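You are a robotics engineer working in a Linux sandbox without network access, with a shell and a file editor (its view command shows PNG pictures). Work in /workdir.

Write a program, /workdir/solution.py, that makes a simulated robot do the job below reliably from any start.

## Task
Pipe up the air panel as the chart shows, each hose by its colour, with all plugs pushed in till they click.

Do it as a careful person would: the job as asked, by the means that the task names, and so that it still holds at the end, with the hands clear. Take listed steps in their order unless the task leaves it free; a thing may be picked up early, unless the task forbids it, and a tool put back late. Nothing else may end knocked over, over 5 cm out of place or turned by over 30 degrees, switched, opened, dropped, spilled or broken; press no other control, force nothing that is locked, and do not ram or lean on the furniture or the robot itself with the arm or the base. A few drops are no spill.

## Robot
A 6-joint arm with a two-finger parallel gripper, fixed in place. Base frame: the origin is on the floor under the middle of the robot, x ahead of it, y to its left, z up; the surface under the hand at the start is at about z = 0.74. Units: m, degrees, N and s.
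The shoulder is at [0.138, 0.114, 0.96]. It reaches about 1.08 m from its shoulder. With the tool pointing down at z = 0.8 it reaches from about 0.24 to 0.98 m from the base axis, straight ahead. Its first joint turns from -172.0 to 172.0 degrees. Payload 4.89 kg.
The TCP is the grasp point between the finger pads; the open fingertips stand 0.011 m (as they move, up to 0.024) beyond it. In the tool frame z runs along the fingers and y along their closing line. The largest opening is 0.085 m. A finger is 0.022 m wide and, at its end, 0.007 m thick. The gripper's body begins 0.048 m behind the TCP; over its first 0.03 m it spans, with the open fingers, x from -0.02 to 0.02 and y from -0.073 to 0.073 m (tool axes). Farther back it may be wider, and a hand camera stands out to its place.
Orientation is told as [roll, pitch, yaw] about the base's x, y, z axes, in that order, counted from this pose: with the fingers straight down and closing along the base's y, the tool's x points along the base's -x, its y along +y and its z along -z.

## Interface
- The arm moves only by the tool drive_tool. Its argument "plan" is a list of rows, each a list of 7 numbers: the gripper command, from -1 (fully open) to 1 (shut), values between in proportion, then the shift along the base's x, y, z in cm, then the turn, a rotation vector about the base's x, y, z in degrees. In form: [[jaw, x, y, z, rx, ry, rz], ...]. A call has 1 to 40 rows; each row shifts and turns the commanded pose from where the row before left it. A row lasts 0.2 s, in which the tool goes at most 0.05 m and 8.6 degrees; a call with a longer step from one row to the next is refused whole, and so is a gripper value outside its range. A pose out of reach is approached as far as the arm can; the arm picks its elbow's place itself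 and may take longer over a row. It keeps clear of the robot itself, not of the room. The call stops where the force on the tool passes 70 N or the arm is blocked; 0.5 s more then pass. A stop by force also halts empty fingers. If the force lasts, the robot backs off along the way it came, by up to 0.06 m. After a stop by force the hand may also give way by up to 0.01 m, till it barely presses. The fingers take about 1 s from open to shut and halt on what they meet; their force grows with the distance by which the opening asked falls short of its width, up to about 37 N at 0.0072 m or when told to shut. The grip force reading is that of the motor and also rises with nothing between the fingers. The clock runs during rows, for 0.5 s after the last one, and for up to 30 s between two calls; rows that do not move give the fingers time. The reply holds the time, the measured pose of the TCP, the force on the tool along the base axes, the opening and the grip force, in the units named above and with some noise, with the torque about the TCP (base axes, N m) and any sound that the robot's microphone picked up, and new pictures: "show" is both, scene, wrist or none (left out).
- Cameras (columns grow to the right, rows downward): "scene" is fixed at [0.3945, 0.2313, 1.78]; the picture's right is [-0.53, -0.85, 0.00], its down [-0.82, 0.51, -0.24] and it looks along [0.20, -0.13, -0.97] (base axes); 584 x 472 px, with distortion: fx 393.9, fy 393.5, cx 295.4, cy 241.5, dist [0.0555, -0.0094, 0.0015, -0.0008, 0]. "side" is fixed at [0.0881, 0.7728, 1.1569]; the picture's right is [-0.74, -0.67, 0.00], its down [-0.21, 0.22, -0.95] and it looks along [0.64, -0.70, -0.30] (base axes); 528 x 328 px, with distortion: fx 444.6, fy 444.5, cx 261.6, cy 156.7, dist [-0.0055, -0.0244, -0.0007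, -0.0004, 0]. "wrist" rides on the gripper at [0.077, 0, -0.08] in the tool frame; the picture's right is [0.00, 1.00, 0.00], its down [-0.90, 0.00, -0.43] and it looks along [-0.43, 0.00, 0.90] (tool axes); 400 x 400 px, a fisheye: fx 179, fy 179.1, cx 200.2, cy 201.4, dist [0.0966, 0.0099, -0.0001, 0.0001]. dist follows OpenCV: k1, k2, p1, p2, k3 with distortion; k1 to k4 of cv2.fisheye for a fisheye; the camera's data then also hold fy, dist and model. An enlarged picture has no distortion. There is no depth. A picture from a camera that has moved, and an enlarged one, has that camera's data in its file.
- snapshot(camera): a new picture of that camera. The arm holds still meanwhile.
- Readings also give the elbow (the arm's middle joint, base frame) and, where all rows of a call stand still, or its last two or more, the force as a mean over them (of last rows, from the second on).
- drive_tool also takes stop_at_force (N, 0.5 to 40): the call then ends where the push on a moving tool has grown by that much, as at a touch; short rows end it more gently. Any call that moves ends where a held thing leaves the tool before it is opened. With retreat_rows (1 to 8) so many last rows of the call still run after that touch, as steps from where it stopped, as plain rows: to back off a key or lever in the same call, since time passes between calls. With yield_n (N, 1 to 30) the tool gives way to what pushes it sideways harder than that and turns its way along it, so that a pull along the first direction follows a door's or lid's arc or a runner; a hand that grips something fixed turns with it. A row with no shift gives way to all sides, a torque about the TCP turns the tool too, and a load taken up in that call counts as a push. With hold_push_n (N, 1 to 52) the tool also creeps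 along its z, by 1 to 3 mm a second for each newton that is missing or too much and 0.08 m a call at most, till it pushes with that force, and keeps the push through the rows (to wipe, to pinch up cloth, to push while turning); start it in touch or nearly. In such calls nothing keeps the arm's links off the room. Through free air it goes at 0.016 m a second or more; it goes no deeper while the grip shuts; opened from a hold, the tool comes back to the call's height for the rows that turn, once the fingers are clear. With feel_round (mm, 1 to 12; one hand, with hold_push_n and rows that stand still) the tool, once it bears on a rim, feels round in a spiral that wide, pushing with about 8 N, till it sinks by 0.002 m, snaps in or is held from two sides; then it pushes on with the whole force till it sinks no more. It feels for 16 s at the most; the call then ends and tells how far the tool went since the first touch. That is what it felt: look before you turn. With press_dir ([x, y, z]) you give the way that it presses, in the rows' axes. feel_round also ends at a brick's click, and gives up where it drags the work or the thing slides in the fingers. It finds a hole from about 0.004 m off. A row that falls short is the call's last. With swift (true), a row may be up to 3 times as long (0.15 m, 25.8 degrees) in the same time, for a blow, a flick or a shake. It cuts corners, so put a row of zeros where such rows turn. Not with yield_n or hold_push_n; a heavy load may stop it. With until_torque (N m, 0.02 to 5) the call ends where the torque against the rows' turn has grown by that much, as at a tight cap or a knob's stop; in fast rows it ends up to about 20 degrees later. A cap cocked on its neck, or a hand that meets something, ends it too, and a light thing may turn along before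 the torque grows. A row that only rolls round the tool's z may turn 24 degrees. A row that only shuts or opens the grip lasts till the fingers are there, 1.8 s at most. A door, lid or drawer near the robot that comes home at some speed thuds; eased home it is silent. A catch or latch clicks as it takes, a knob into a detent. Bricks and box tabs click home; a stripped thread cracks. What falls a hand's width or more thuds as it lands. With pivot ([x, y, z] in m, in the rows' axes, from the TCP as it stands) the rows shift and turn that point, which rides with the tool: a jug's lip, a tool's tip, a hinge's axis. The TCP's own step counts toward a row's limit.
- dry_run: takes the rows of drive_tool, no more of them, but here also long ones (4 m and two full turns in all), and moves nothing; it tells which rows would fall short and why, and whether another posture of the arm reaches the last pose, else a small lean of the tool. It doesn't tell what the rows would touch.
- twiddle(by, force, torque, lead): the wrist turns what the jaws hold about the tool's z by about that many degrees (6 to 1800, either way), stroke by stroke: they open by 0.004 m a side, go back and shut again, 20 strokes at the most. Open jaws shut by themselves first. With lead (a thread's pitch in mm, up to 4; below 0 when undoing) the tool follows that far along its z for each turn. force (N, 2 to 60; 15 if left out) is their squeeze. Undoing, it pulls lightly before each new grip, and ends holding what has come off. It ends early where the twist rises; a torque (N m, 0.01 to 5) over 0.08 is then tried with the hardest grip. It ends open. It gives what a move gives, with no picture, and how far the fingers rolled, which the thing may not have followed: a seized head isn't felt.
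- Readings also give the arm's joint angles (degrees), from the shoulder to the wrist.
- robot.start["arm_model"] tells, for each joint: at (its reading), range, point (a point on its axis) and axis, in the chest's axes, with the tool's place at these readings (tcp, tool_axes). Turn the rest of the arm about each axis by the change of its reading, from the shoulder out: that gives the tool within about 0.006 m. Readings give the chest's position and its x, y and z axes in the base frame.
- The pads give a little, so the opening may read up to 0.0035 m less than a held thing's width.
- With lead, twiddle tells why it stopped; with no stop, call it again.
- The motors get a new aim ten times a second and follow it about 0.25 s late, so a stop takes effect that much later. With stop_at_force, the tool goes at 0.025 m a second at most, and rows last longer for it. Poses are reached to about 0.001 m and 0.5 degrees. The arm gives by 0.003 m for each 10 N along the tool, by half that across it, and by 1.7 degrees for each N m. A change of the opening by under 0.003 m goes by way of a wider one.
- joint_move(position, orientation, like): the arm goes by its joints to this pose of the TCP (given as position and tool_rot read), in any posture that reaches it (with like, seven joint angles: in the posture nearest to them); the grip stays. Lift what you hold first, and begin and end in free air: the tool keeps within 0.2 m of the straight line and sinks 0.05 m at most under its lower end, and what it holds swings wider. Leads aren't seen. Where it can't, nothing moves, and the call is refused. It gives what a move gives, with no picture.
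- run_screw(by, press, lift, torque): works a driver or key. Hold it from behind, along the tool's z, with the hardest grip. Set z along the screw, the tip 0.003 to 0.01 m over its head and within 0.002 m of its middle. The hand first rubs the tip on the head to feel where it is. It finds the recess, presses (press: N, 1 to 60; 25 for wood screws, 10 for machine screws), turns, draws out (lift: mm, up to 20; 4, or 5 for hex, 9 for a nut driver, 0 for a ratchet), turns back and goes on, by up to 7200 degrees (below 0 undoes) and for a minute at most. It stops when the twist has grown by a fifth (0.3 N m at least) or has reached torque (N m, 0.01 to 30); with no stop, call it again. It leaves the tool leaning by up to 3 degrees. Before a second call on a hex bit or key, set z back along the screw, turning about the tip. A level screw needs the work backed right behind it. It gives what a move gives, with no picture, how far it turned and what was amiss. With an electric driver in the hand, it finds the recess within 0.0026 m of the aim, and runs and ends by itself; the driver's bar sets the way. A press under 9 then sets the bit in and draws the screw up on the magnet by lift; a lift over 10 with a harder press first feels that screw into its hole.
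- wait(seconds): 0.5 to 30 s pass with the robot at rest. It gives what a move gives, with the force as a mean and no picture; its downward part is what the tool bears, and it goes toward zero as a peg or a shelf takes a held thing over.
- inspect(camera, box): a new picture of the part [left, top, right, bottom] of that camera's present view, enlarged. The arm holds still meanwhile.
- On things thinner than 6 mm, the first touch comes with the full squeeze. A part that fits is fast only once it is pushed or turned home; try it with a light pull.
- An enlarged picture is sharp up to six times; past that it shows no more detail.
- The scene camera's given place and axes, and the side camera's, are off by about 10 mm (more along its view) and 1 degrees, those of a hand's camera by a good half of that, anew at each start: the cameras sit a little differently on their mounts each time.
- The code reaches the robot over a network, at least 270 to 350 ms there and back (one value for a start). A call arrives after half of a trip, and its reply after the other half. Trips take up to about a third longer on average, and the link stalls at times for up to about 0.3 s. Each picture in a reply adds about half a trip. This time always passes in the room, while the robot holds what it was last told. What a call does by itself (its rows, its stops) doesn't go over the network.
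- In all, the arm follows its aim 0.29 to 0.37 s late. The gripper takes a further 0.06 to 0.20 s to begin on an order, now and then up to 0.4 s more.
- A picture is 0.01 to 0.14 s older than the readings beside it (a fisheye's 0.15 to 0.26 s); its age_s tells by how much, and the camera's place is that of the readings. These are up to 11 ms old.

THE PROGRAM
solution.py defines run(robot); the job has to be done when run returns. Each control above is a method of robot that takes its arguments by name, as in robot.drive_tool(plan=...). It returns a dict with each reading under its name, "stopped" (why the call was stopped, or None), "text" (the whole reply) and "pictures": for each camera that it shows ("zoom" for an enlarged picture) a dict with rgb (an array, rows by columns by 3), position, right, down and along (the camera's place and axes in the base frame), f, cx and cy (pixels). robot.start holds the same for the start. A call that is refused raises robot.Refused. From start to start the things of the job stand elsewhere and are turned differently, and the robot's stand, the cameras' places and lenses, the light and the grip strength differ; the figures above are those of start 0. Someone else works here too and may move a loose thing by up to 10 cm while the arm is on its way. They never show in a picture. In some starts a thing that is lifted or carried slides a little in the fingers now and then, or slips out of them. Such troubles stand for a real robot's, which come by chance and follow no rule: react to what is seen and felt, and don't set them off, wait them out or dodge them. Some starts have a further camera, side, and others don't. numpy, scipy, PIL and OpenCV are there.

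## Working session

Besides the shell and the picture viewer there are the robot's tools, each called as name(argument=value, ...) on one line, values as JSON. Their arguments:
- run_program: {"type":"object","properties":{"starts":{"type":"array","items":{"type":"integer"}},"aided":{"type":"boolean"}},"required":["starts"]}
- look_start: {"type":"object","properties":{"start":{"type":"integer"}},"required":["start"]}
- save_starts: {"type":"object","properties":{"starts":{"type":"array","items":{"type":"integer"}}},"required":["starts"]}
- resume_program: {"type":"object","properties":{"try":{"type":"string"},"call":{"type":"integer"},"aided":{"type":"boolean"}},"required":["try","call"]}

Start 0 reads:
t: 0.0
position: [0.5122, -0.1478, 1.1038]
tool_rot: [0.0, 0.0, 0.0]
force: [0.2, 0.1, 0.3]
torque: [0.01, 0.0, 0.02]
opening: 0.0851
grip_force: 0.1
joint angles: [-34.4, -4.5, 0.0, 100.1, 95.5, 90.0, -34.4]
elbow: [0.0324, 0.025, 1.3822]
chest position: [-0.0001, 0.0001, 0.9602]
chest axes: [[1.0, -0.0002, 0.0], [0.0002, 1.0, 0.0], [0.0, 0.0, 1.0]]
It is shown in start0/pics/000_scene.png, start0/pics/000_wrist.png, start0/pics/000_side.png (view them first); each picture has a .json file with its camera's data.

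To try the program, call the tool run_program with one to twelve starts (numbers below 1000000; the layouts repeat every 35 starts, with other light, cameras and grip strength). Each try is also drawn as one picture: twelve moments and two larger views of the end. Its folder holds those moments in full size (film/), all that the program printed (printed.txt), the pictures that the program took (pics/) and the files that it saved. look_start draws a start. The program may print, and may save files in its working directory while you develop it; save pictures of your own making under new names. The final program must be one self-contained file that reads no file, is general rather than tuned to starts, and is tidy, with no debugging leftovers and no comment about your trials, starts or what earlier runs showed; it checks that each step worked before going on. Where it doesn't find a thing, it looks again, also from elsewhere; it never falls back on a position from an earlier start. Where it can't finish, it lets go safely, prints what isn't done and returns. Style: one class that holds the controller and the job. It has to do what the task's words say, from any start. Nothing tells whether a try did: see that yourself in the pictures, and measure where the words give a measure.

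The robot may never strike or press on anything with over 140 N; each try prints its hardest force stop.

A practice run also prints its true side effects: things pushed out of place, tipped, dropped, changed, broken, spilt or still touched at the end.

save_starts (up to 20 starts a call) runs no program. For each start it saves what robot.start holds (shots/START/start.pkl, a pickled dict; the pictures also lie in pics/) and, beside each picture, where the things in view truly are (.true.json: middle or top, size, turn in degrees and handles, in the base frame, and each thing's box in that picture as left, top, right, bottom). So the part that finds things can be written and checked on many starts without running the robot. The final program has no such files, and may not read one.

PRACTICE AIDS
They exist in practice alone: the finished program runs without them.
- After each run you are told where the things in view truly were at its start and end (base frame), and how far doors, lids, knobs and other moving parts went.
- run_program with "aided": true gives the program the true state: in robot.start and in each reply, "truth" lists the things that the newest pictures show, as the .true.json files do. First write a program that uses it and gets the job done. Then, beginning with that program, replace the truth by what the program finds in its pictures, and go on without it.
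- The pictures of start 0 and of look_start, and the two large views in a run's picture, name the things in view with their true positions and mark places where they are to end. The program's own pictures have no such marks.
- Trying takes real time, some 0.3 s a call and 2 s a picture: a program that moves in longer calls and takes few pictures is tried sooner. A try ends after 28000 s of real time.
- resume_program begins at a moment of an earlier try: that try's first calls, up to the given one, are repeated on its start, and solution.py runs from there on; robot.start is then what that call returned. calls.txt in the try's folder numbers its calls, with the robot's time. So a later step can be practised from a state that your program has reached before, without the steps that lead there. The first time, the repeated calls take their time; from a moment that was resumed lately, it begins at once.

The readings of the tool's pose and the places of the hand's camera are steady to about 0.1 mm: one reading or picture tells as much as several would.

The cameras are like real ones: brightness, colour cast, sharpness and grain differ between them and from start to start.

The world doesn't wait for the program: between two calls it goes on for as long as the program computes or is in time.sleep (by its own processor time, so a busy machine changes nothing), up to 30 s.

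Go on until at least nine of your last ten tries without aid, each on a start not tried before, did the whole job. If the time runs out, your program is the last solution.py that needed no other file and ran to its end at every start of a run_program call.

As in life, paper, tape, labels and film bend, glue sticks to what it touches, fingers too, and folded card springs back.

```bash
cd /workdir; ls -laR . | head -50; cat start0/pics/*.json; nproc; free -g; python3 -c "import cv2, numpy, scipy; print(cv2.__version__, numpy.__version__, scipy.__version__)"
```

```text
.:
total 16
drwxr-xr-x  4 agent agent 4096 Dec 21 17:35 .
drwxr-xr-x 22 root  root  4096 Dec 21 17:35 ..
drwxr-xr-x  2 agent agent 4096 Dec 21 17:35 pics
drwxr-xr-x  3 agent agent 4096 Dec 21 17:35 start0

./pics:
total 8
drwxr-xr-x 2 agent agent 4096 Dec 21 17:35 .
drwxr-xr-x 4 agent agent 4096 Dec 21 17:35 ..

./start0:
total 12
drwxr-xr-x 3 agent agent 4096 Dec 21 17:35 .
drwxr-xr-x 4 agent agent 4096 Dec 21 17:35 ..
drwxr-xr-x 2 agent agent 4096 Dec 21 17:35 pics

./start0/pics:
total 864
drwxr-xr-x 2 agent agent   4096 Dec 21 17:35 .
drwxr-xr-x 3 agent agent   4096 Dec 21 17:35 ..
-rw-r--r-- 1 agent agent    275 Jan  1  1970 000_scene.json
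-rw-r--r-- 1 agent agent 388896 Jan  1  1970 000_scene.png
-rw-r--r-- 1 agent agent    279 Jan  1  1970 000_side.json
-rw-r--r-- 1 agent agent 253966 Jan  1  1970 000_side.png
-rw-r--r-- 1 agent agent    273 Jan  1  1970 000_wrist.json
-rw-r--r-- 1 agent agent 213647 Jan  1  1970 000_wrist.png
{"position": [0.3945, 0.2313, 1.78], "right": [-0.5289, -0.8487, 0.0], "down": [-0.8246, 0.5138, -0.2368], "along": [0.201, -0.1252, -0.9716], "f": 393.9, "cx": 295.4, "cy": 241.5, "fy": 393.5, "dist": [0.0555, -0.0094, 0.0015, -0.0008, 0], "model": "radial", "age_s": 0.041}{"position": [0.0881, 0.7728, 1.1569], "right": [-0.738, -0.6748, 0.0], "down": [-0.2057, 0.2249, -0.9524], "along": [0.6427, -0.7028, -0.3048], "f": 444.6, "cx": 261.6, "cy": 156.7, "fy": 444.5, "dist": [-0.0055, -0.0244, -0.0007, -0.0004, 0], "model": "radial", "age_s": 0.023}{"position": [0.4353, -0.1487, 1.184], "right": [0.0007, 1.0, -0.0006], "down": [0.9032, -0.0004, 0.4293], "along": [0.4293, -0.0009, -0.9032], "f": 179.0, "cx": 200.2, "cy": 201.4, "fy": 179.1, "dist": [0.0966, 0.0099, -0.0001, 0.0001], "model": "fisheye", "age_s": 0.188}2
               total        used        free      shared  buff/cache   available
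Mem:               3           0           3           0           0           3
Swap:              0           0           0
4.12.0 2.3.5 1.16.1
```

View /workdir/start0/pics/000_scene.png

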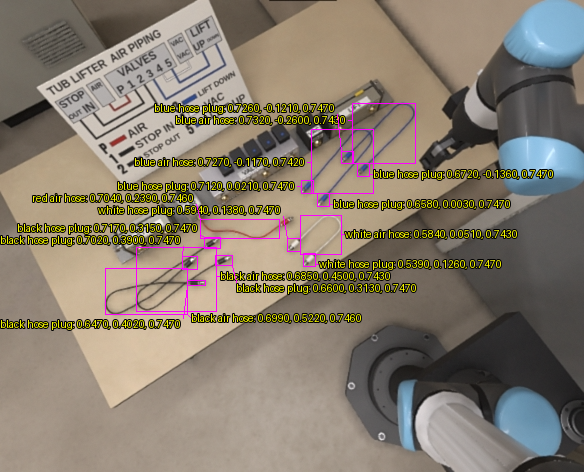

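View /workdir/start0/pics/000_wrist.png

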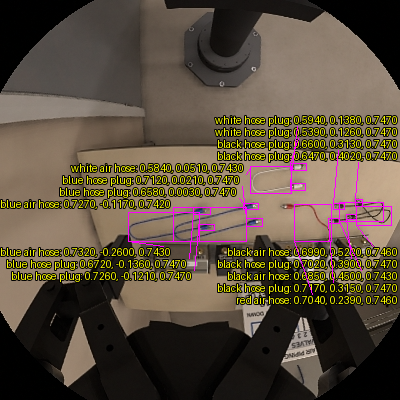

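View /workdir/start0/pics/000_side.png

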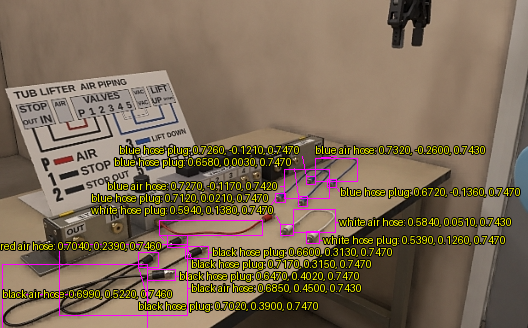

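save_starts(starts=[0,1,2,3,4,5,6,7,8,9,10,11,12,13,14,15,16,17,18,19])

```text
shots/0: start.pkl, pics/000_scene.true.json, pics/000_wrist.true.json, pics/000_side.true.json
shots/1: start.pkl, pics/000_scene.true.json, pics/000_wrist.true.json, pics/000_side.true.json
shots/2: start.pkl, pics/000_scene.true.json, pics/000_wrist.true.json, pics/000_side.true.json
shots/3: start.pkl, pics/000_scene.true.json, pics/000_wrist.true.json, pics/000_side.true.json
shots/4: start.pkl, pics/000_scene.true.json, pics/000_wrist.true.json, pics/000_side.true.json
shots/5: start.pkl, pics/000_scene.true.json, pics/000_wrist.true.json, pics/000_side.true.json
shots/6: start.pkl, pics/000_scene.true.json, pics/000_wrist.true.json, pics/000_side.true.json
shots/7: start.pkl, pics/000_scene.true.json, pics/000_wrist.true.json, pics/000_side.true.json
shots/8: start.pkl, pics/000_scene.true.json, pics/000_wrist.true.json, pics/000_side.true.json
shots/9: start.pkl, pics/000_scene.true.json, pics/000_wrist.true.json, pics/000_side.true.json
shots/10: start.pkl, pics/000_scene.true.json, pics/000_wrist.true.json, pics/000_side.true.json
shots/11: start.pkl, pics/000_scene.true.json, pics/000_wrist.true.json, pics/000_side.true.json
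shots/12: start.pkl, pics/000_scene.true.json, pics/000_wrist.true.json, pics/000_side.true.json
shots/13: start.pkl, pics/000_scene.true.json, pics/000_wrist.true.json, pics/000_side.true.json
shots/14: start.pkl, pics/000_scene.true.json, pics/000_wrist.true.json, pics/000_side.true.json
shots/15: start.pkl, pics/000_scene.true.json, pics/000_wrist.true.json, pics/000_side.true.json
shots/16: start.pkl, pics/000_scene.true.json, pics/000_wrist.true.json, pics/000_side.true.json
shots/17: start.pkl, pics/000_scene.true.json, pics/000_wrist.true.json, pics/000_side.true.json
shots/18: start.pkl, pics/000_scene.true.json, pics/000_wrist.true.json, pics/000_side.true.json
shots/19: start.pkl, pics/000_scene.true.json, pics/000_wrist.true.json, pics/000_side.true.json
```

save_starts(starts=[20,21,22,23,24,25,26,27,28,29,30,31,32,33,34,35,36,37,38,39])

```text
shots/20: start.pkl, pics/000_scene.true.json, pics/000_wrist.true.json, pics/000_side.true.json
shots/21: start.pkl, pics/000_scene.true.json, pics/000_wrist.true.json, pics/000_side.true.json
shots/22: start.pkl, pics/000_scene.true.json, pics/000_wrist.true.json, pics/000_side.true.json
shots/23: start.pkl, pics/000_scene.true.json, pics/000_wrist.true.json, pics/000_side.true.json
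shots/24: start.pkl, pics/000_scene.true.json, pics/000_wrist.true.json, pics/000_side.true.json
shots/25: start.pkl, pics/000_scene.true.json, pics/000_wrist.true.json, pics/000_side.true.json
shots/26: start.pkl, pics/000_scene.true.json, pics/000_wrist.true.json, pics/000_side.true.json
shots/27: start.pkl, pics/000_scene.true.json, pics/000_wrist.true.json, pics/000_side.true.json
shots/28: start.pkl, pics/000_scene.true.json, pics/000_wrist.true.json, pics/000_side.true.json
shots/29: start.pkl, pics/000_scene.true.json, pics/000_wrist.true.json, pics/000_side.true.json
shots/30: start.pkl, pics/000_scene.true.json, pics/000_wrist.true.json, pics/000_side.true.json
shots/31: start.pkl, pics/000_scene.true.json, pics/000_wrist.true.json, pics/000_side.true.json
shots/32: start.pkl, pics/000_scene.true.json, pics/000_wrist.true.json, pics/000_side.true.json
shots/33: start.pkl, pics/000_scene.true.json, pics/000_wrist.true.json, pics/000_side.true.json
shots/34: start.pkl, pics/000_scene.true.json, pics/000_wrist.true.json, pics/000_side.true.json
shots/35: start.pkl, pics/000_scene.true.json, pics/000_wrist.true.json, pics/000_side.true.json
shots/36: start.pkl, pics/000_scene.true.json, pics/000_wrist.true.json, pics/000_side.true.json
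shots/37: start.pkl, pics/000_scene.true.json, pics/000_wrist.true.json, pics/000_side.true.json
shots/38: start.pkl, pics/000_scene.true.json, pics/000_wrist.true.json, pics/000_side.true.json
shots/39: start.pkl, pics/000_scene.true.json, pics/000_wrist.true.json, pics/000_side.true.json
```

```bash
cd /workdir; ls -R shots/0; cat shots/0/pics/000_scene.true.json; python3 -c "
import pickle
d=pickle.load(open('shots/0/start.pkl','rb'))
for k,v in d.items():
    if k!='pictures': print(k, v)
for k,v in d['pictures'].items():
    print(k,{a:(b if a!='rgb' else b.shape) for a,b in v.items()})
"; pip list 2>/dev/null
```

```text
shots/0:
pics
start.pkl

shots/0/pics:
000_scene.json
000_scene.png
000_scene.true.json
000_side.json
000_side.png
000_side.true.json
000_wrist.json
000_wrist.png
000_wrist.true.json
{"time_s": 0.0, "things": [{"name": "black air hose", "centre": [0.699, 0.522, 0.746], "corners": [[0.738, 0.608, 0.742], [0.699, 0.619, 0.743], [0.658, 0.419, 0.747], [0.698, 0.41, 0.747]], "top_z": 0.751, "box": [105, 268, 187, 314]}, {"name": "black hose plug", "centre": [0.647, 0.402, 0.747], "size": [0.014, 0.014, 0.046], "yaw": 149.0, "tilt": 90, "foot_top_z": [0.739, 0.755], "box": [187, 280, 205, 285]}, {"name": "black hose plug", "centre": [0.702, 0.39, 0.747], "size": [0.014, 0.014, 0.046], "yaw": -9.0, "tilt": 91, "foot_top_z": [0.739, 0.755], "box": [182, 256, 197, 269]}, {"name": "black air hose", "centre": [0.685, 0.45, 0.743], "corners": [[0.717, 0.336, 0.747], [0.701, 0.544, 0.742], [0.658, 0.542, 0.742], [0.662, 0.334, 0.747]], "top_z": 0.747, "box": [136, 247, 216, 311]}, {"name": "black hose plug", "centre": [0.66, 0.313, 0.747], "size": [0.014, 0.014, 0.046], "yaw": -3.0, "tilt": 90, "foot_top_z": [0.74, 0.754], "box": [215, 255, 232, 265]}, {"name":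 "black hose plug", "centre": [0.717, 0.315, 0.747], "size": [0.014, 0.014, 0.046], "yaw": 7.0, "tilt": 90, "foot_top_z": [0.74, 0.754], "box": [204, 237, 220, 248]}, {"name": "blue air hose", "centre": [0.727, -0.117, 0.742], "corners": [[0.776, -0.2, 0.742], [0.718, 0.001, 0.747], [0.664, -0.016, 0.747], [0.739, -0.214, 0.742]], "top_z": 0.747, "box": [311, 129, 373, 193]}, {"name": "blue hose plug", "centre": [0.658, 0.003, 0.747], "size": [0.014, 0.014, 0.046], "yaw": 5.0, "tilt": 90, "foot_top_z": [0.74, 0.754], "box": [317, 193, 329, 206]}, {"name": "blue hose plug", "centre": [0.712, 0.021, 0.747], "size": [0.014, 0.014, 0.046], "yaw": -132.0, "tilt": 90, "foot_top_z": [0.74, 0.754], "box": [301, 180, 313, 193]}, {"name": "white air hose", "centre": [0.584, 0.051, 0.743], "corners": [[0.613, 0.015, 0.742], [0.598, 0.117, 0.747], [0.544, 0.106, 0.747], [0.571, 0.005, 0.742]], "top_z": 0.747, "box": [300, 215, 341, 254]}, {"name": "white hose plug", "centre": [0.539, 0.126, 0.747], "size": [0.014, 0.014, 0.046], "yaw": -41.0, "tilt": 90, "foot_top_z": [0.74, 0.754], "box": [303, 253, 315, 266]}, {"name": "white hose plug", "centre": [0.594, 0.138, 0.747], "size": [0.014, 0.014, 0.046], "yaw": -107.0, "tilt": 90, "foot_top_z": [0.74, 0.754], "box": [287, 238, 300, 251]}, {"name": "blue air hose", "centre": [0.732, -0.26, 0.743], "corners": [[0.776, -0.345, 0.742], [0.731, -0.141, 0.747], [0.677, -0.156, 0.747], [0.734, -0.356, 0.742]], "top_z": 0.747, "box": [352, 103, 415, 163]}, {"name": "blue hose plug", "centre": [0.672, -0.136, 0.747], "size": [0.014, 0.014, 0.046], "yaw": -161.0, "tilt": 90, "foot_top_z": [0.74, 0.754], "box": [357, 163, 369, 176]}, {"name": "blue hose plug", "centre": [0.726, -0.121, 0.747], "size": [0.014, 0.014, 0.046], "yaw": -174.0, "tilt":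 90, "foot_top_z": [0.74, 0.754], "box": [341, 151, 353, 163]}, {"name": "red air hose", "centre": [0.704, 0.239, 0.746], "corners": [[0.784, 0.307, 0.76], [0.765, 0.308, 0.758], [0.66, 0.14, 0.747], [0.66, 0.14, 0.747]], "top_z": 0.76, "box": [200, 219, 279, 238]}]}stopped None
text t: 0.0
position: [0.5122, -0.1478, 1.1038]
tool_rot: [0.0, 0.0, 0.0]
force: [0.2, 0.1, 0.3]
torque: [0.01, 0.0, 0.02]
opening: 0.0851
grip_force: 0.1
joint angles: [-34.4, -4.5, 0.0, 100.1, 95.5, 90.0, -34.4]
elbow: [0.0324, 0.025, 1.3822]
chest position: [-0.0001, 0.0001, 0.9602]
chest axes: [[1.0, -0.0002, 0.0], [0.0002, 1.0, 0.0], [0.0, 0.0, 1.0]]
t 0.0
position [0.5122, -0.1478, 1.1038]
tool_rot [0.0, 0.0, 0.0]
force [0.2, 0.1, 0.3]
torque [0.01, 0.0, 0.02]
opening 0.0851
grip_force 0.1
joint angles [-34.4, -4.5, 0.0, 100.1, 95.5, 90.0, -34.4]
elbow [0.0324, 0.025, 1.3822]
chest position [-0.0001, 0.0001, 0.9602]
chest axes [[1.0, -0.0002, 0.0], [0.0002, 1.0, 0.0], [0.0, 0.0, 1.0]]
arm_model {'at': [-34.43, -4.55, 0.0, 100.07, 95.52, 90.0, -34.42], 'range': [[-170.0, 170.0], [-95.0, 112.0], [0.0, 0.0], [2.0, 164.0], [-66.0, 273.0], [-170.0, 170.0], [-175.0, 175.0]], 'point': [[0.06, 0.0, 0.0], [0.138, 0.1138, 0.0], [0.138, 0.1138, 0.0], [0.0362, 0.0248, 0.4237], [0.358, -0.1958, 0.3859], [0.4298, -0.091, 0.3859], [0.5123, -0.1475, 0.2859]], 'axis': [[0.0, 0.0, 1.0], [0.5654, 0.8248, 0.0], [0.0, 0.0, 0.0], [0.5654, 0.8248, 0.0], [-0.5654, -0.8248, 0.0], [-0.8248, 0.5654, 0.0], [0.0, 0.0001, -1.0]], 'slides': [False, False, False, False, False, False, False], 'tcp': [0.5123, -0.1475, 0.1439], 'tool_axes': [[-1.0, 0.0002, 0.0], [0.0002, 1.0, 0.0001], [0.0, 0.0001, -1.0]]}
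scene {'position': array([0.3945, 0.2313, 1.78  ]), 'right': array([-0.5289, -0.8487,  0.    ]), 'down': array([-0.8246,  0.5138, -0.2368]), 'along': array([ 0.201 , -0.1252, -0.9716]), 'f': 393.9, 'cx': 295.4, 'cy': 241.5, 'fy': 393.5, 'dist': array([ 0.0555, -0.0094,  0.0015, -0.0008,  0.    ]), 'model': 'radial', 'age_s': 0.041, 'rgb': (472, 584, 3)}
wrist {'position': array([ 0.4353, -0.1487,  1.184 ]), 'right': array([ 7.e-04,  1.e+00, -6.e-04]), 'down': array([ 9.032e-01, -4.000e-04,  4.293e-01]), 'along': array([ 4.293e-01, -9.000e-04, -9.032e-01]), 'f': 179.0, 'cx': 200.2, 'cy': 201.4, 'fy': 179.1, 'dist': array([ 0.0966,  0.0099, -0.0001,  0.0001]), 'model': 'fisheye', 'age_s': 0.188, 'rgb': (400, 400, 3)}
side {'position': array([0.0881, 0.7728, 1.1569]), 'right': array([-0.738 , -0.6748,  0.    ]), 'down': array([-0.2057,  0.2249, -0.9524]), 'along': array([ 0.6427, -0.7028, -0.3048]), 'f': 444.6, 'cx': 261.6, 'cy': 156.7, 'fy': 444.5, 'dist': array([-0.0055, -0.0244, -0.0007, -0.0004,  0.    ]), 'model': 'radial', 'age_s': 0.023, 'rgb': (328, 528, 3)}
```

View /tmp/m1.png

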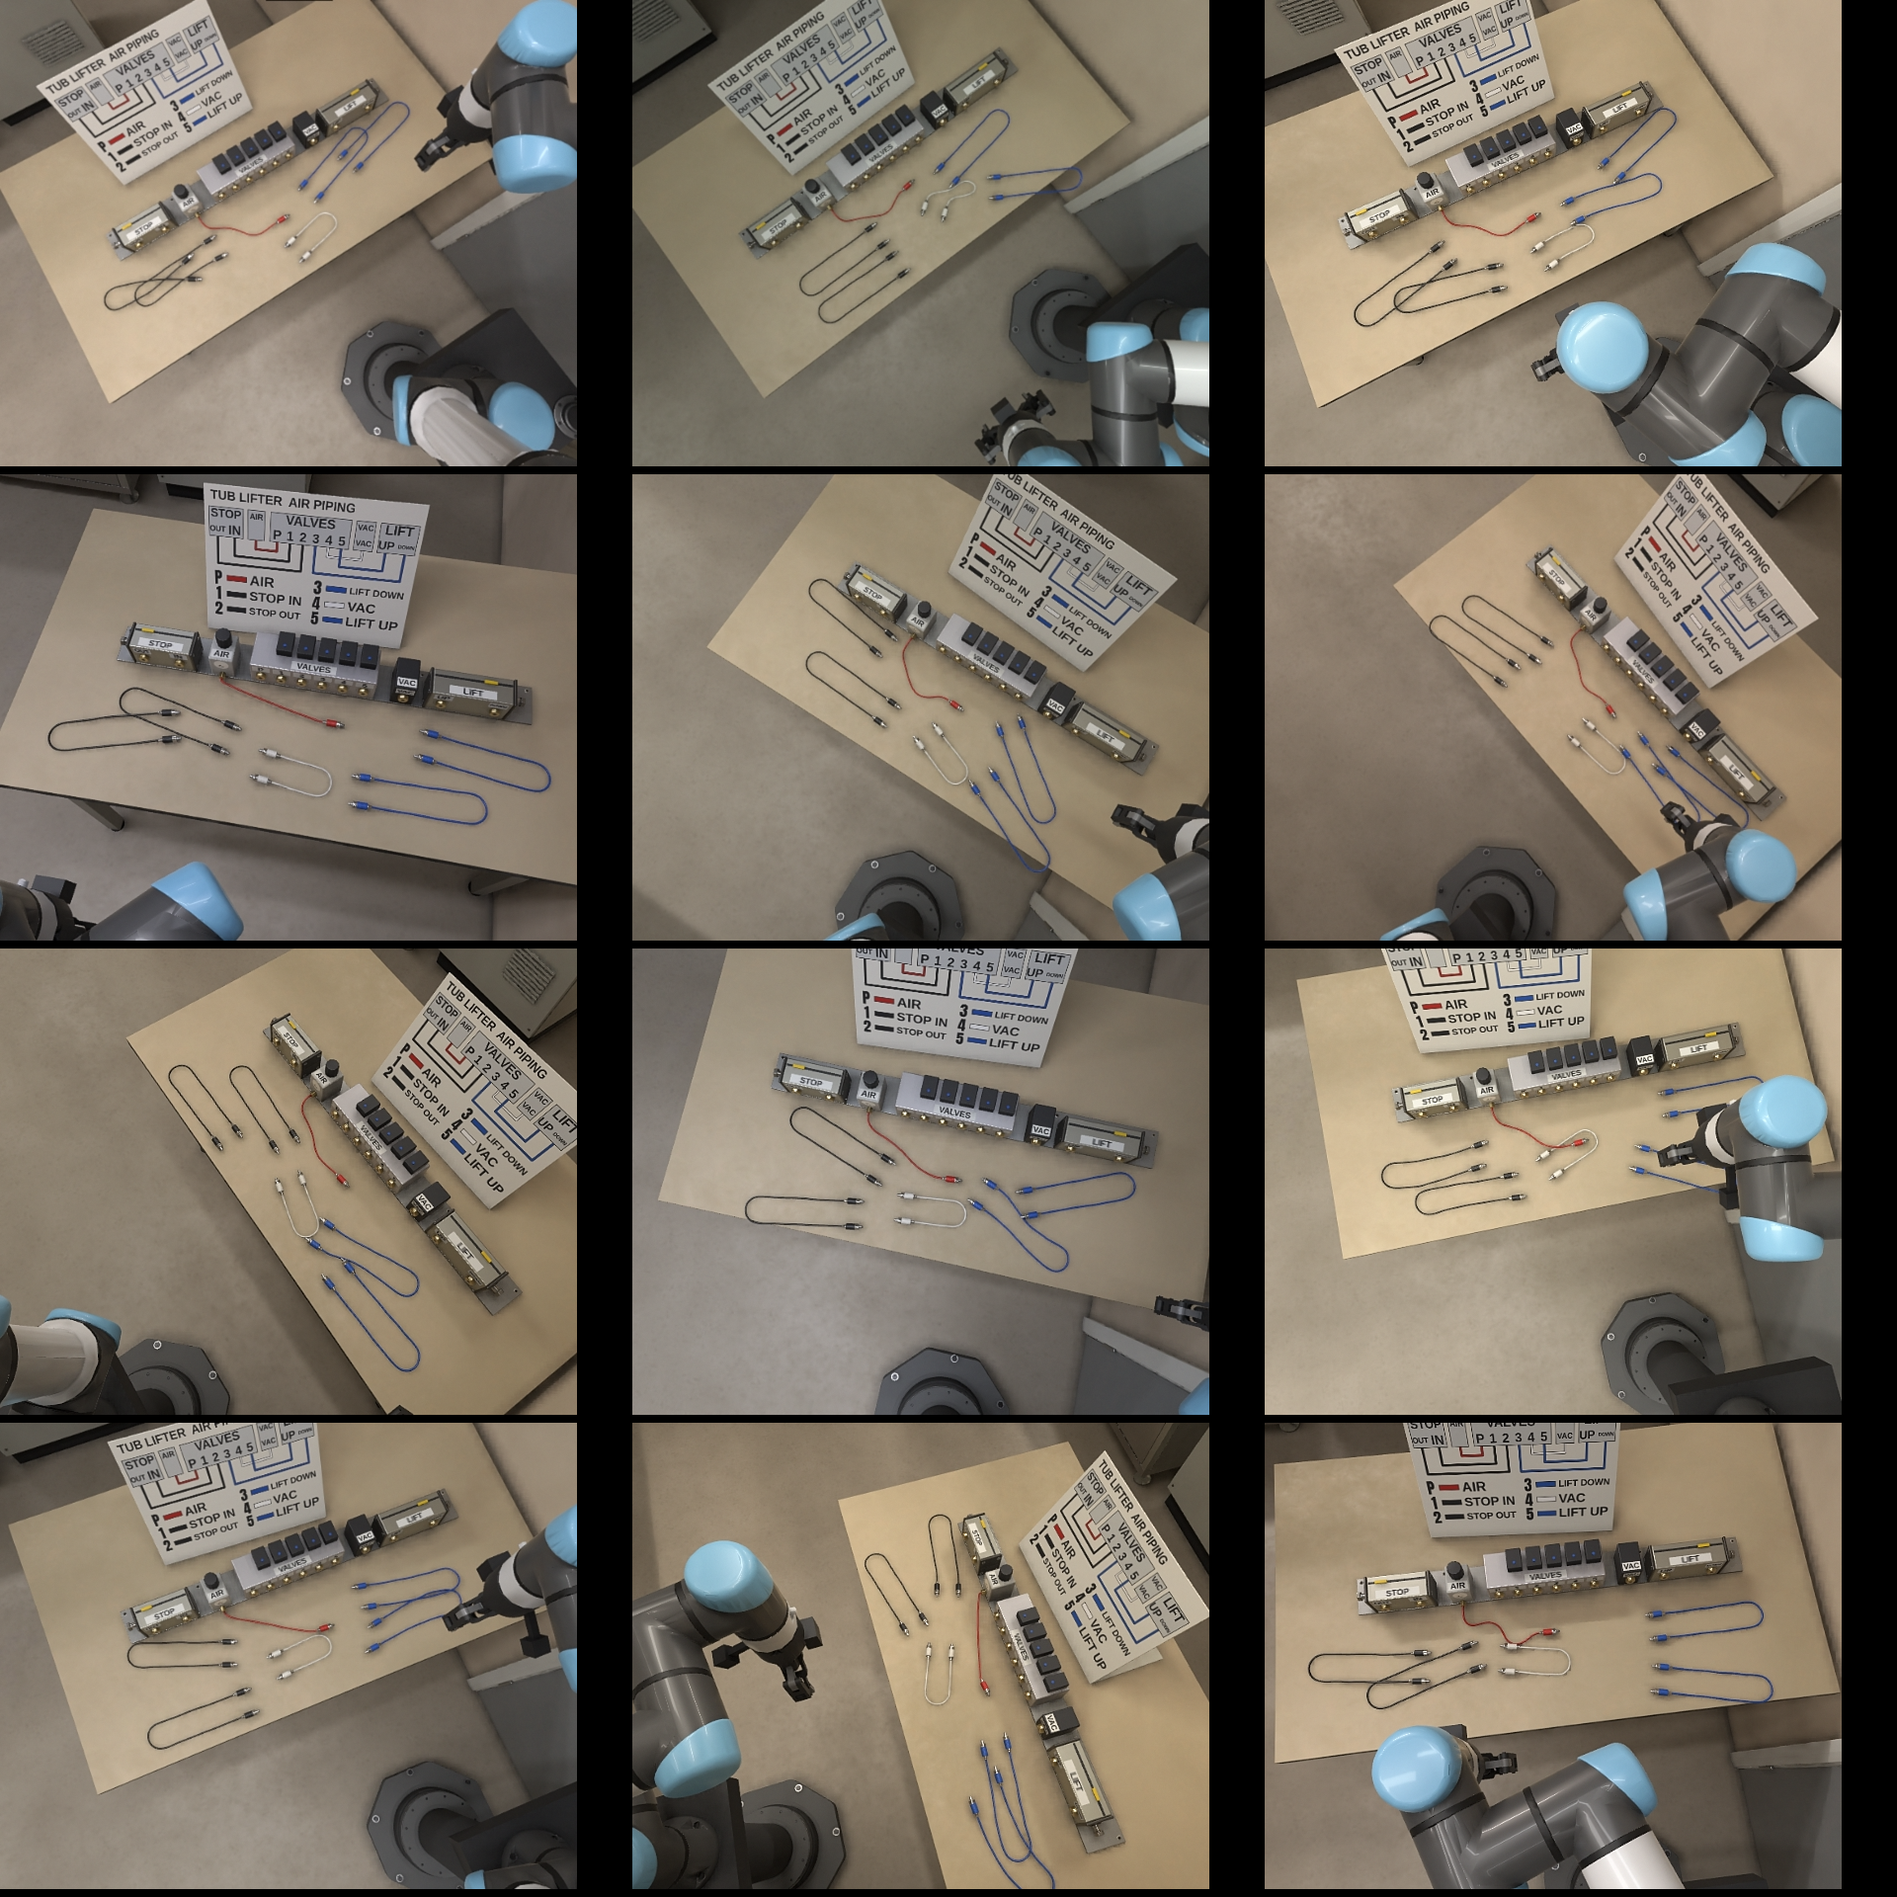

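```bash
cd /workdir; python3 -c "
from PIL import Image
for k,r in enumerate([range(12,24),range(24,36)]):
    ims=[Image.open(f'shots/{i}/pics/000_scene.png') for i in r]
    W=584;H=472
    M=Image.new('RGB',(W*3,H*4))
    for i,im in enumerate(ims): M.paste(im,((i%3)*W,(i//3)*H))
    M.save(f'/tmp/m{k+2}.png')
"; python3 - <<'E'
import json,pickle,glob
for i in range(40):
    d=pickle.load(open(f'/workdir/shots/{i}/start.pkl','rb'))
    names=set()
    for f in glob.glob(f'/workdir/shots/{i}/pics/*.true.json'):
        for t in json.load(open(f))['things']: names.add(t['name'])
    print(i,d['position'],d['tool_rot'],d['chest position'],list(d['pictures']),d['pictures']['scene']['position'],len(names), d['joint angles'])
print(names)
E
```

```text
0 [0.5122, -0.1478, 1.1038] [0.0, 0.0, 0.0] [-0.0001, 0.0001, 0.9602] ['scene', 'wrist', 'side'] [0.3945 0.2313 1.78  ] 7 [-34.4, -4.5, 0.0, 100.1, 95.5, 90.0, -34.4]
1 [0.195, 0.4017, 1.0274] [0.0, 0.0, 0.0] [0.0002, 0.0, 0.9602] ['scene', 'wrist', 'side'] [0.4705 0.3784 1.8224] 7 [53.0, -10.1, 0.0, 116.2, 106.1, 90.0, 53.0]
2 [0.3515, 0.284, 1.0904] [0.0, 0.0, 0.0] [-0.0, -0.0, 0.96] ['scene', 'wrist', 'side'] [0.37   0.3238 1.7709] 7 [25.0, -14.4, 0.0, 110.2, 95.7, 90.0, 25.0]
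3 [0.2663, 0.3916, 1.0414] [0.0, 0.0, 0.0] [0.0, 0.0001, 0.96] ['scene', 'wrist', 'side'] [0.2754 0.1231 1.7771] 7 [44.6, -7.8, 0.0, 112.2, 104.4, 90.0, 44.6]
4 [0.5687, -0.143, 1.0924] [0.0, 0.0, 0.0] [0.0001, 0.0, 0.9599] ['scene', 'wrist', 'side'] [0.4419 0.2001 1.8331] 7 [-30.4, 3.0, 0.0, 94.3, 97.3, 90.0, -30.4]
5 [0.5964, -0.0159, 1.0259] [0.0, 0.0, 0.0] [0.0001, 0.0002, 0.9601] ['scene', 'wrist', 'side'] [0.4793 0.2132 1.8398] 7 [-16.2, 6.0, 0.0, 101.0, 107.0, 90.0, -16.2]
6 [0.5127, -0.3021, 1.0845] [0.0, 0.0, 0.0] [-0.0, 0.0, 0.96] ['scene', 'wrist', 'side'] [ 0.4402 -0.1002  1.8023] 7 [-48.0, 5.3, 0.0, 93.0, 98.3, 90.0, -48.0]
7 [0.5627, -0.2466, 1.0578] [-0.1, 0.0, 0.0] [-0.0002, 0.0, 0.96] ['scene', 'wrist', 'side'] [0.5756 0.1537 1.8302] 7 [-39.9, 8.1, 0.0, 93.8, 102.0, 90.0, -40.0]
8 [0.6439, 0.0586, 1.0677] [0.0, -0.1, 0.0] [0.0001, -0.0001, 0.9599] ['scene', 'wrist', 'side'] [0.5739 0.3195 1.8197] 7 [-7.5, 11.5, 0.0, 88.3, 99.9, 90.0, -7.4]
9 [0.56, 0.021, 1.0984] [0.0, 0.0, 0.0] [-0.0001, -0.0, 0.9601] ['scene', 'wrist', 'side'] [0.4879 0.3872 1.8019] 7 [-13.1, -1.0, 0.0, 97.5, 96.5, 90.0, -13.1]
10 [0.4168, 0.2083, 1.0766] [0.0, -0.1, 0.0] [-0.0001, -0.0001, 0.9599] ['scene', 'wrist', 'side'] [ 0.5567 -0.0978  1.7697] 7 [11.4, -13.3, 0.0, 111.4, 98.2, 90.0, 11.3]
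11 [0.419, 0.2766, 1.0582] [0.0, 0.1, 0.0] [-0.0, -0.0, 0.96] ['scene', 'wrist', 'side'] [0.3915 0.1514 1.7981] 7 [20.4, -6.8, 0.0, 108.8, 102.0, 89.9, 20.4]
12 [0.374, 0.2586, 1.1145] [0.0, 0.0, 0.0] [0.0, -0.0001, 0.9601] ['scene', 'wrist', 'side'] [0.3451 0.1454 1.7903] 7 [20.2, -14.6, 0.0, 106.8, 92.1, 90.0, 20.3]
13 [0.4914, -0.2715, 1.08] [0.0, 0.0, 0.0] [-0.0001, 0.0002, 0.9601] ['scene', 'wrist', 'side'] [0.3167 0.2112 2.1895] 7 [-47.4, 0.7, 0.0, 98.6, 99.2, 90.0, -47.4]
14 [0.5622, 0.0641, 1.0705] [0.0, 0.0, 0.0] [0.0001, -0.0001, 0.96] ['scene', 'wrist', 'side'] [0.5059 0.3982 1.7967] 7 [-8.1, 0.4, 0.0, 100.2, 100.6, 90.0, -8.0]
15 [0.483, 0.2364, 1.034] [0.0, 0.0, 0.0] [0.0, 0.0001, 0.9601] ['scene', 'wrist', 'side'] [0.435  0.3139 1.8052] 7 [13.1, -1.5, 0.0, 107.6, 106.1, 90.0, 13.1]
16 [0.4195, 0.353, 1.0731] [0.0, 0.0, 0.0] [-0.0001, -0.0, 0.9599] ['scene', 'wrist', 'side'] [0.4119 0.2041 1.7934] 7 [29.1, 0.0, 0.0, 100.2, 100.2, 90.0, 29.1]
17 [0.3668, 0.2434, 1.0679] [0.1, -0.1, 0.0] [-0.0001, 0.0, 0.96] ['scene', 'wrist', 'side'] [0.5479 0.1791 1.824 ] 7 [18.4, -16.4, 0.0, 114.9, 98.6, 90.0, 18.4]
18 [0.5585, -0.0478, 1.0447] [0.0, 0.0, 0.0] [-0.0001, 0.0, 0.96] ['scene', 'wrist', 'side'] [0.433  0.5869 1.7674] 7 [-21.0, 0.4, 0.0, 104.1, 104.5, 90.0, -21.0]
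19 [0.3942, 0.2678, 1.0557] [0.0, 0.1, 0.0] [0.0001, 0.0001, 0.9598] ['scene', 'wrist', 'side'] [0.3961 0.2999 1.8174] 7 [20.5, -10.4, 0.0, 112.2, 101.8, 89.9, 20.4]
20 [0.4442, 0.2233, 1.0349] [0.0, 0.0, 0.0] [0.0, -0.0001, 0.96] ['scene', 'wrist', 'side'] [0.3906 0.5767 2.0673] 7 [12.6, -7.3, 0.0, 112.8, 105.5, 90.0, 12.6]
21 [0.5664, -0.1526, 1.1061] [0.0, 0.0, 0.0] [-0.0, -0.0, 0.96] ['scene', 'wrist', 'side'] [0.3528 0.2521 1.7995] 7 [-31.4, 2.9, 0.0, 92.5, 95.3, 90.0, -31.4]
22 [0.5317, -0.2948, 1.1166] [0.0, 0.0, 0.0] [0.0001, 0.0001, 0.96] ['scene', 'wrist', 'side'] [0.4036 0.2454 1.8275] 7 [-45.9, 6.6, 0.0, 86.9, 93.4, 90.0, -45.9]
23 [0.4692, 0.3028, 1.0517] [0.0, 0.1, 0.0] [0.0, -0.0, 0.96] ['scene', 'wrist', 'side'] [0.489  0.4434 1.7997] 7 [21.2, 1.3, 0.0, 102.1, 103.4, 89.9, 21.2]
24 [0.2108, 0.4196, 1.1229] [0.0, 0.0, 0.0] [-0.0001, -0.0001, 0.96] ['scene', 'wrist', 'side'] [ 0.5179 -0.0984  1.8093] 7 [52.7, -9.0, 0.0, 101.2, 92.2, 90.0, 52.7]
25 [0.421, 0.3372, 1.0416] [0.0, 0.0, 0.0] [0.0001, 0.0001, 0.9602] ['scene', 'wrist', 'side'] [0.4122 0.398  1.7851] 7 [27.3, -0.4, 0.0, 105.4, 104.9, 90.0, 27.3]
26 [0.6323, 0.0303, 1.0498] [0.0, 0.0, 0.0] [-0.0001, 0.0, 0.96] ['scene', 'wrist', 'side'] [0.5251 0.3001 1.8103] 7 [-10.5, 10.2, 0.0, 92.6, 102.7, 90.0, -10.5]
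27 [0.5082, 0.2611, 1.0733] [0.0, 0.0, 0.0] [-0.0, 0.0001, 0.9599] ['scene', 'wrist', 'side'] [0.4988 0.0546 1.7977] 7 [15.2, 2.0, 0.0, 98.1, 100.2, 90.0, 15.2]
28 [0.5469, -0.1037, 1.0988] [0.0, 0.0, 0.0] [0.0, -0.0001, 0.9601] ['scene', 'wrist', 'side'] [0.4271 0.2203 1.8006] 7 [-27.6, -1.4, 0.0, 97.8, 96.5, 90.0, -27.6]
29 [0.5715, 0.0679, 1.1175] [0.0, -0.1, 0.0] [0.0, -0.0002, 0.9601] ['scene', 'wrist', 'side'] [0.5663 0.0057 1.778 ] 7 [-7.5, 0.9, 0.0, 92.9, 93.8, 90.0, -7.5]
30 [0.4889, 0.3473, 1.0376] [0.0, 0.0, 0.0] [-0.0002, -0.0001, 0.9602] ['scene', 'wrist', 'side'] [0.445  0.4995 1.7996] 7 [24.9, 7.7, 0.0, 97.3, 105.0, 90.0, 24.9]
31 [0.5606, 0.0029, 1.0451] [0.0, 0.0, 0.0] [-0.0001, -0.0001, 0.96] ['scene', 'wrist', 'side'] [ 0.4421 -0.1502  2.0708] 7 [-15.2, 0.4, 0.0, 104.1, 104.4, 90.0, -15.2]
32 [0.5605, 0.0028, 1.1036] [0.0, 0.0, 0.0] [0.0, -0.0001, 0.96] ['scene', 'wrist', 'side'] [0.4101 0.2547 1.8005] 7 [-15.2, -1.0, 0.0, 96.8, 95.8, 90.0, -15.2]
33 [0.4135, 0.3317, 1.0524] [0.0, 0.0, 0.0] [0.0001, 0.0, 0.9602] ['scene', 'wrist', 'side'] [0.3813 0.0682 1.7863] 7 [27.1, -2.1, 0.0, 105.4, 103.3, 90.0, 27.1]
34 [0.5897, -0.1822, 1.0461] [0.0, 0.0, 0.0] [0.0, 0.0001, 0.9601] ['scene', 'wrist', 'side'] [0.4953 0.4741 1.7975] 7 [-32.8, 8.5, 0.0, 95.1, 103.6, 90.0, -32.8]
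35 [0.2451, 0.3665, 1.0755] [0.0, 0.0, 0.0] [-0.0001, -0.0, 0.96] ['scene', 'wrist', 'side'] [ 0.3747 -0.033   1.7931] 7 [44.2, -13.6, 0.0, 111.8, 98.2, 90.0, 44.1]
36 [0.5154, 0.0927, 1.1282] [0.0, 0.0, 0.0] [0.0002, 0.0, 0.96] ['scene', 'wrist', 'side'] [0.4803 0.5366 1.7594] 7 [-5.3, -6.3, 0.0, 98.1, 91.8, 90.0, -5.2]
37 [0.5394, 0.0501, 1.0505] [0.0, 0.0, 0.0] [-0.0, 0.0, 0.9599] ['scene', 'wrist', 'side'] [0.5164 0.1996 1.8104] 7 [-10.1, -2.4, 0.0, 106.0, 103.6, 90.0, -10.1]
38 [0.3806, 0.2537, 1.0648] [0.0, 0.0, 0.0] [-0.0, 0.0001, 0.96] ['scene', 'wrist', 'side'] [ 0.4348 -0.0422  1.7741] 7 [19.2, -13.6, 0.0, 113.4, 99.7, 90.0, 19.2]
39 [0.2209, 0.4191, 1.0457] [0.0, 0.0, 0.0] [-0.0001, 0.0001, 0.9601] ['scene', 'wrist', 'side'] [0.3596 0.0305 1.78  ] 7 [51.6, -7.0, 0.0, 110.9, 103.9, 90.0, 51.6]
{'blue air hose', 'white hose plug', 'black hose plug', 'white air hose', 'black air hose', 'blue hose plug', 'red air hose'}
```

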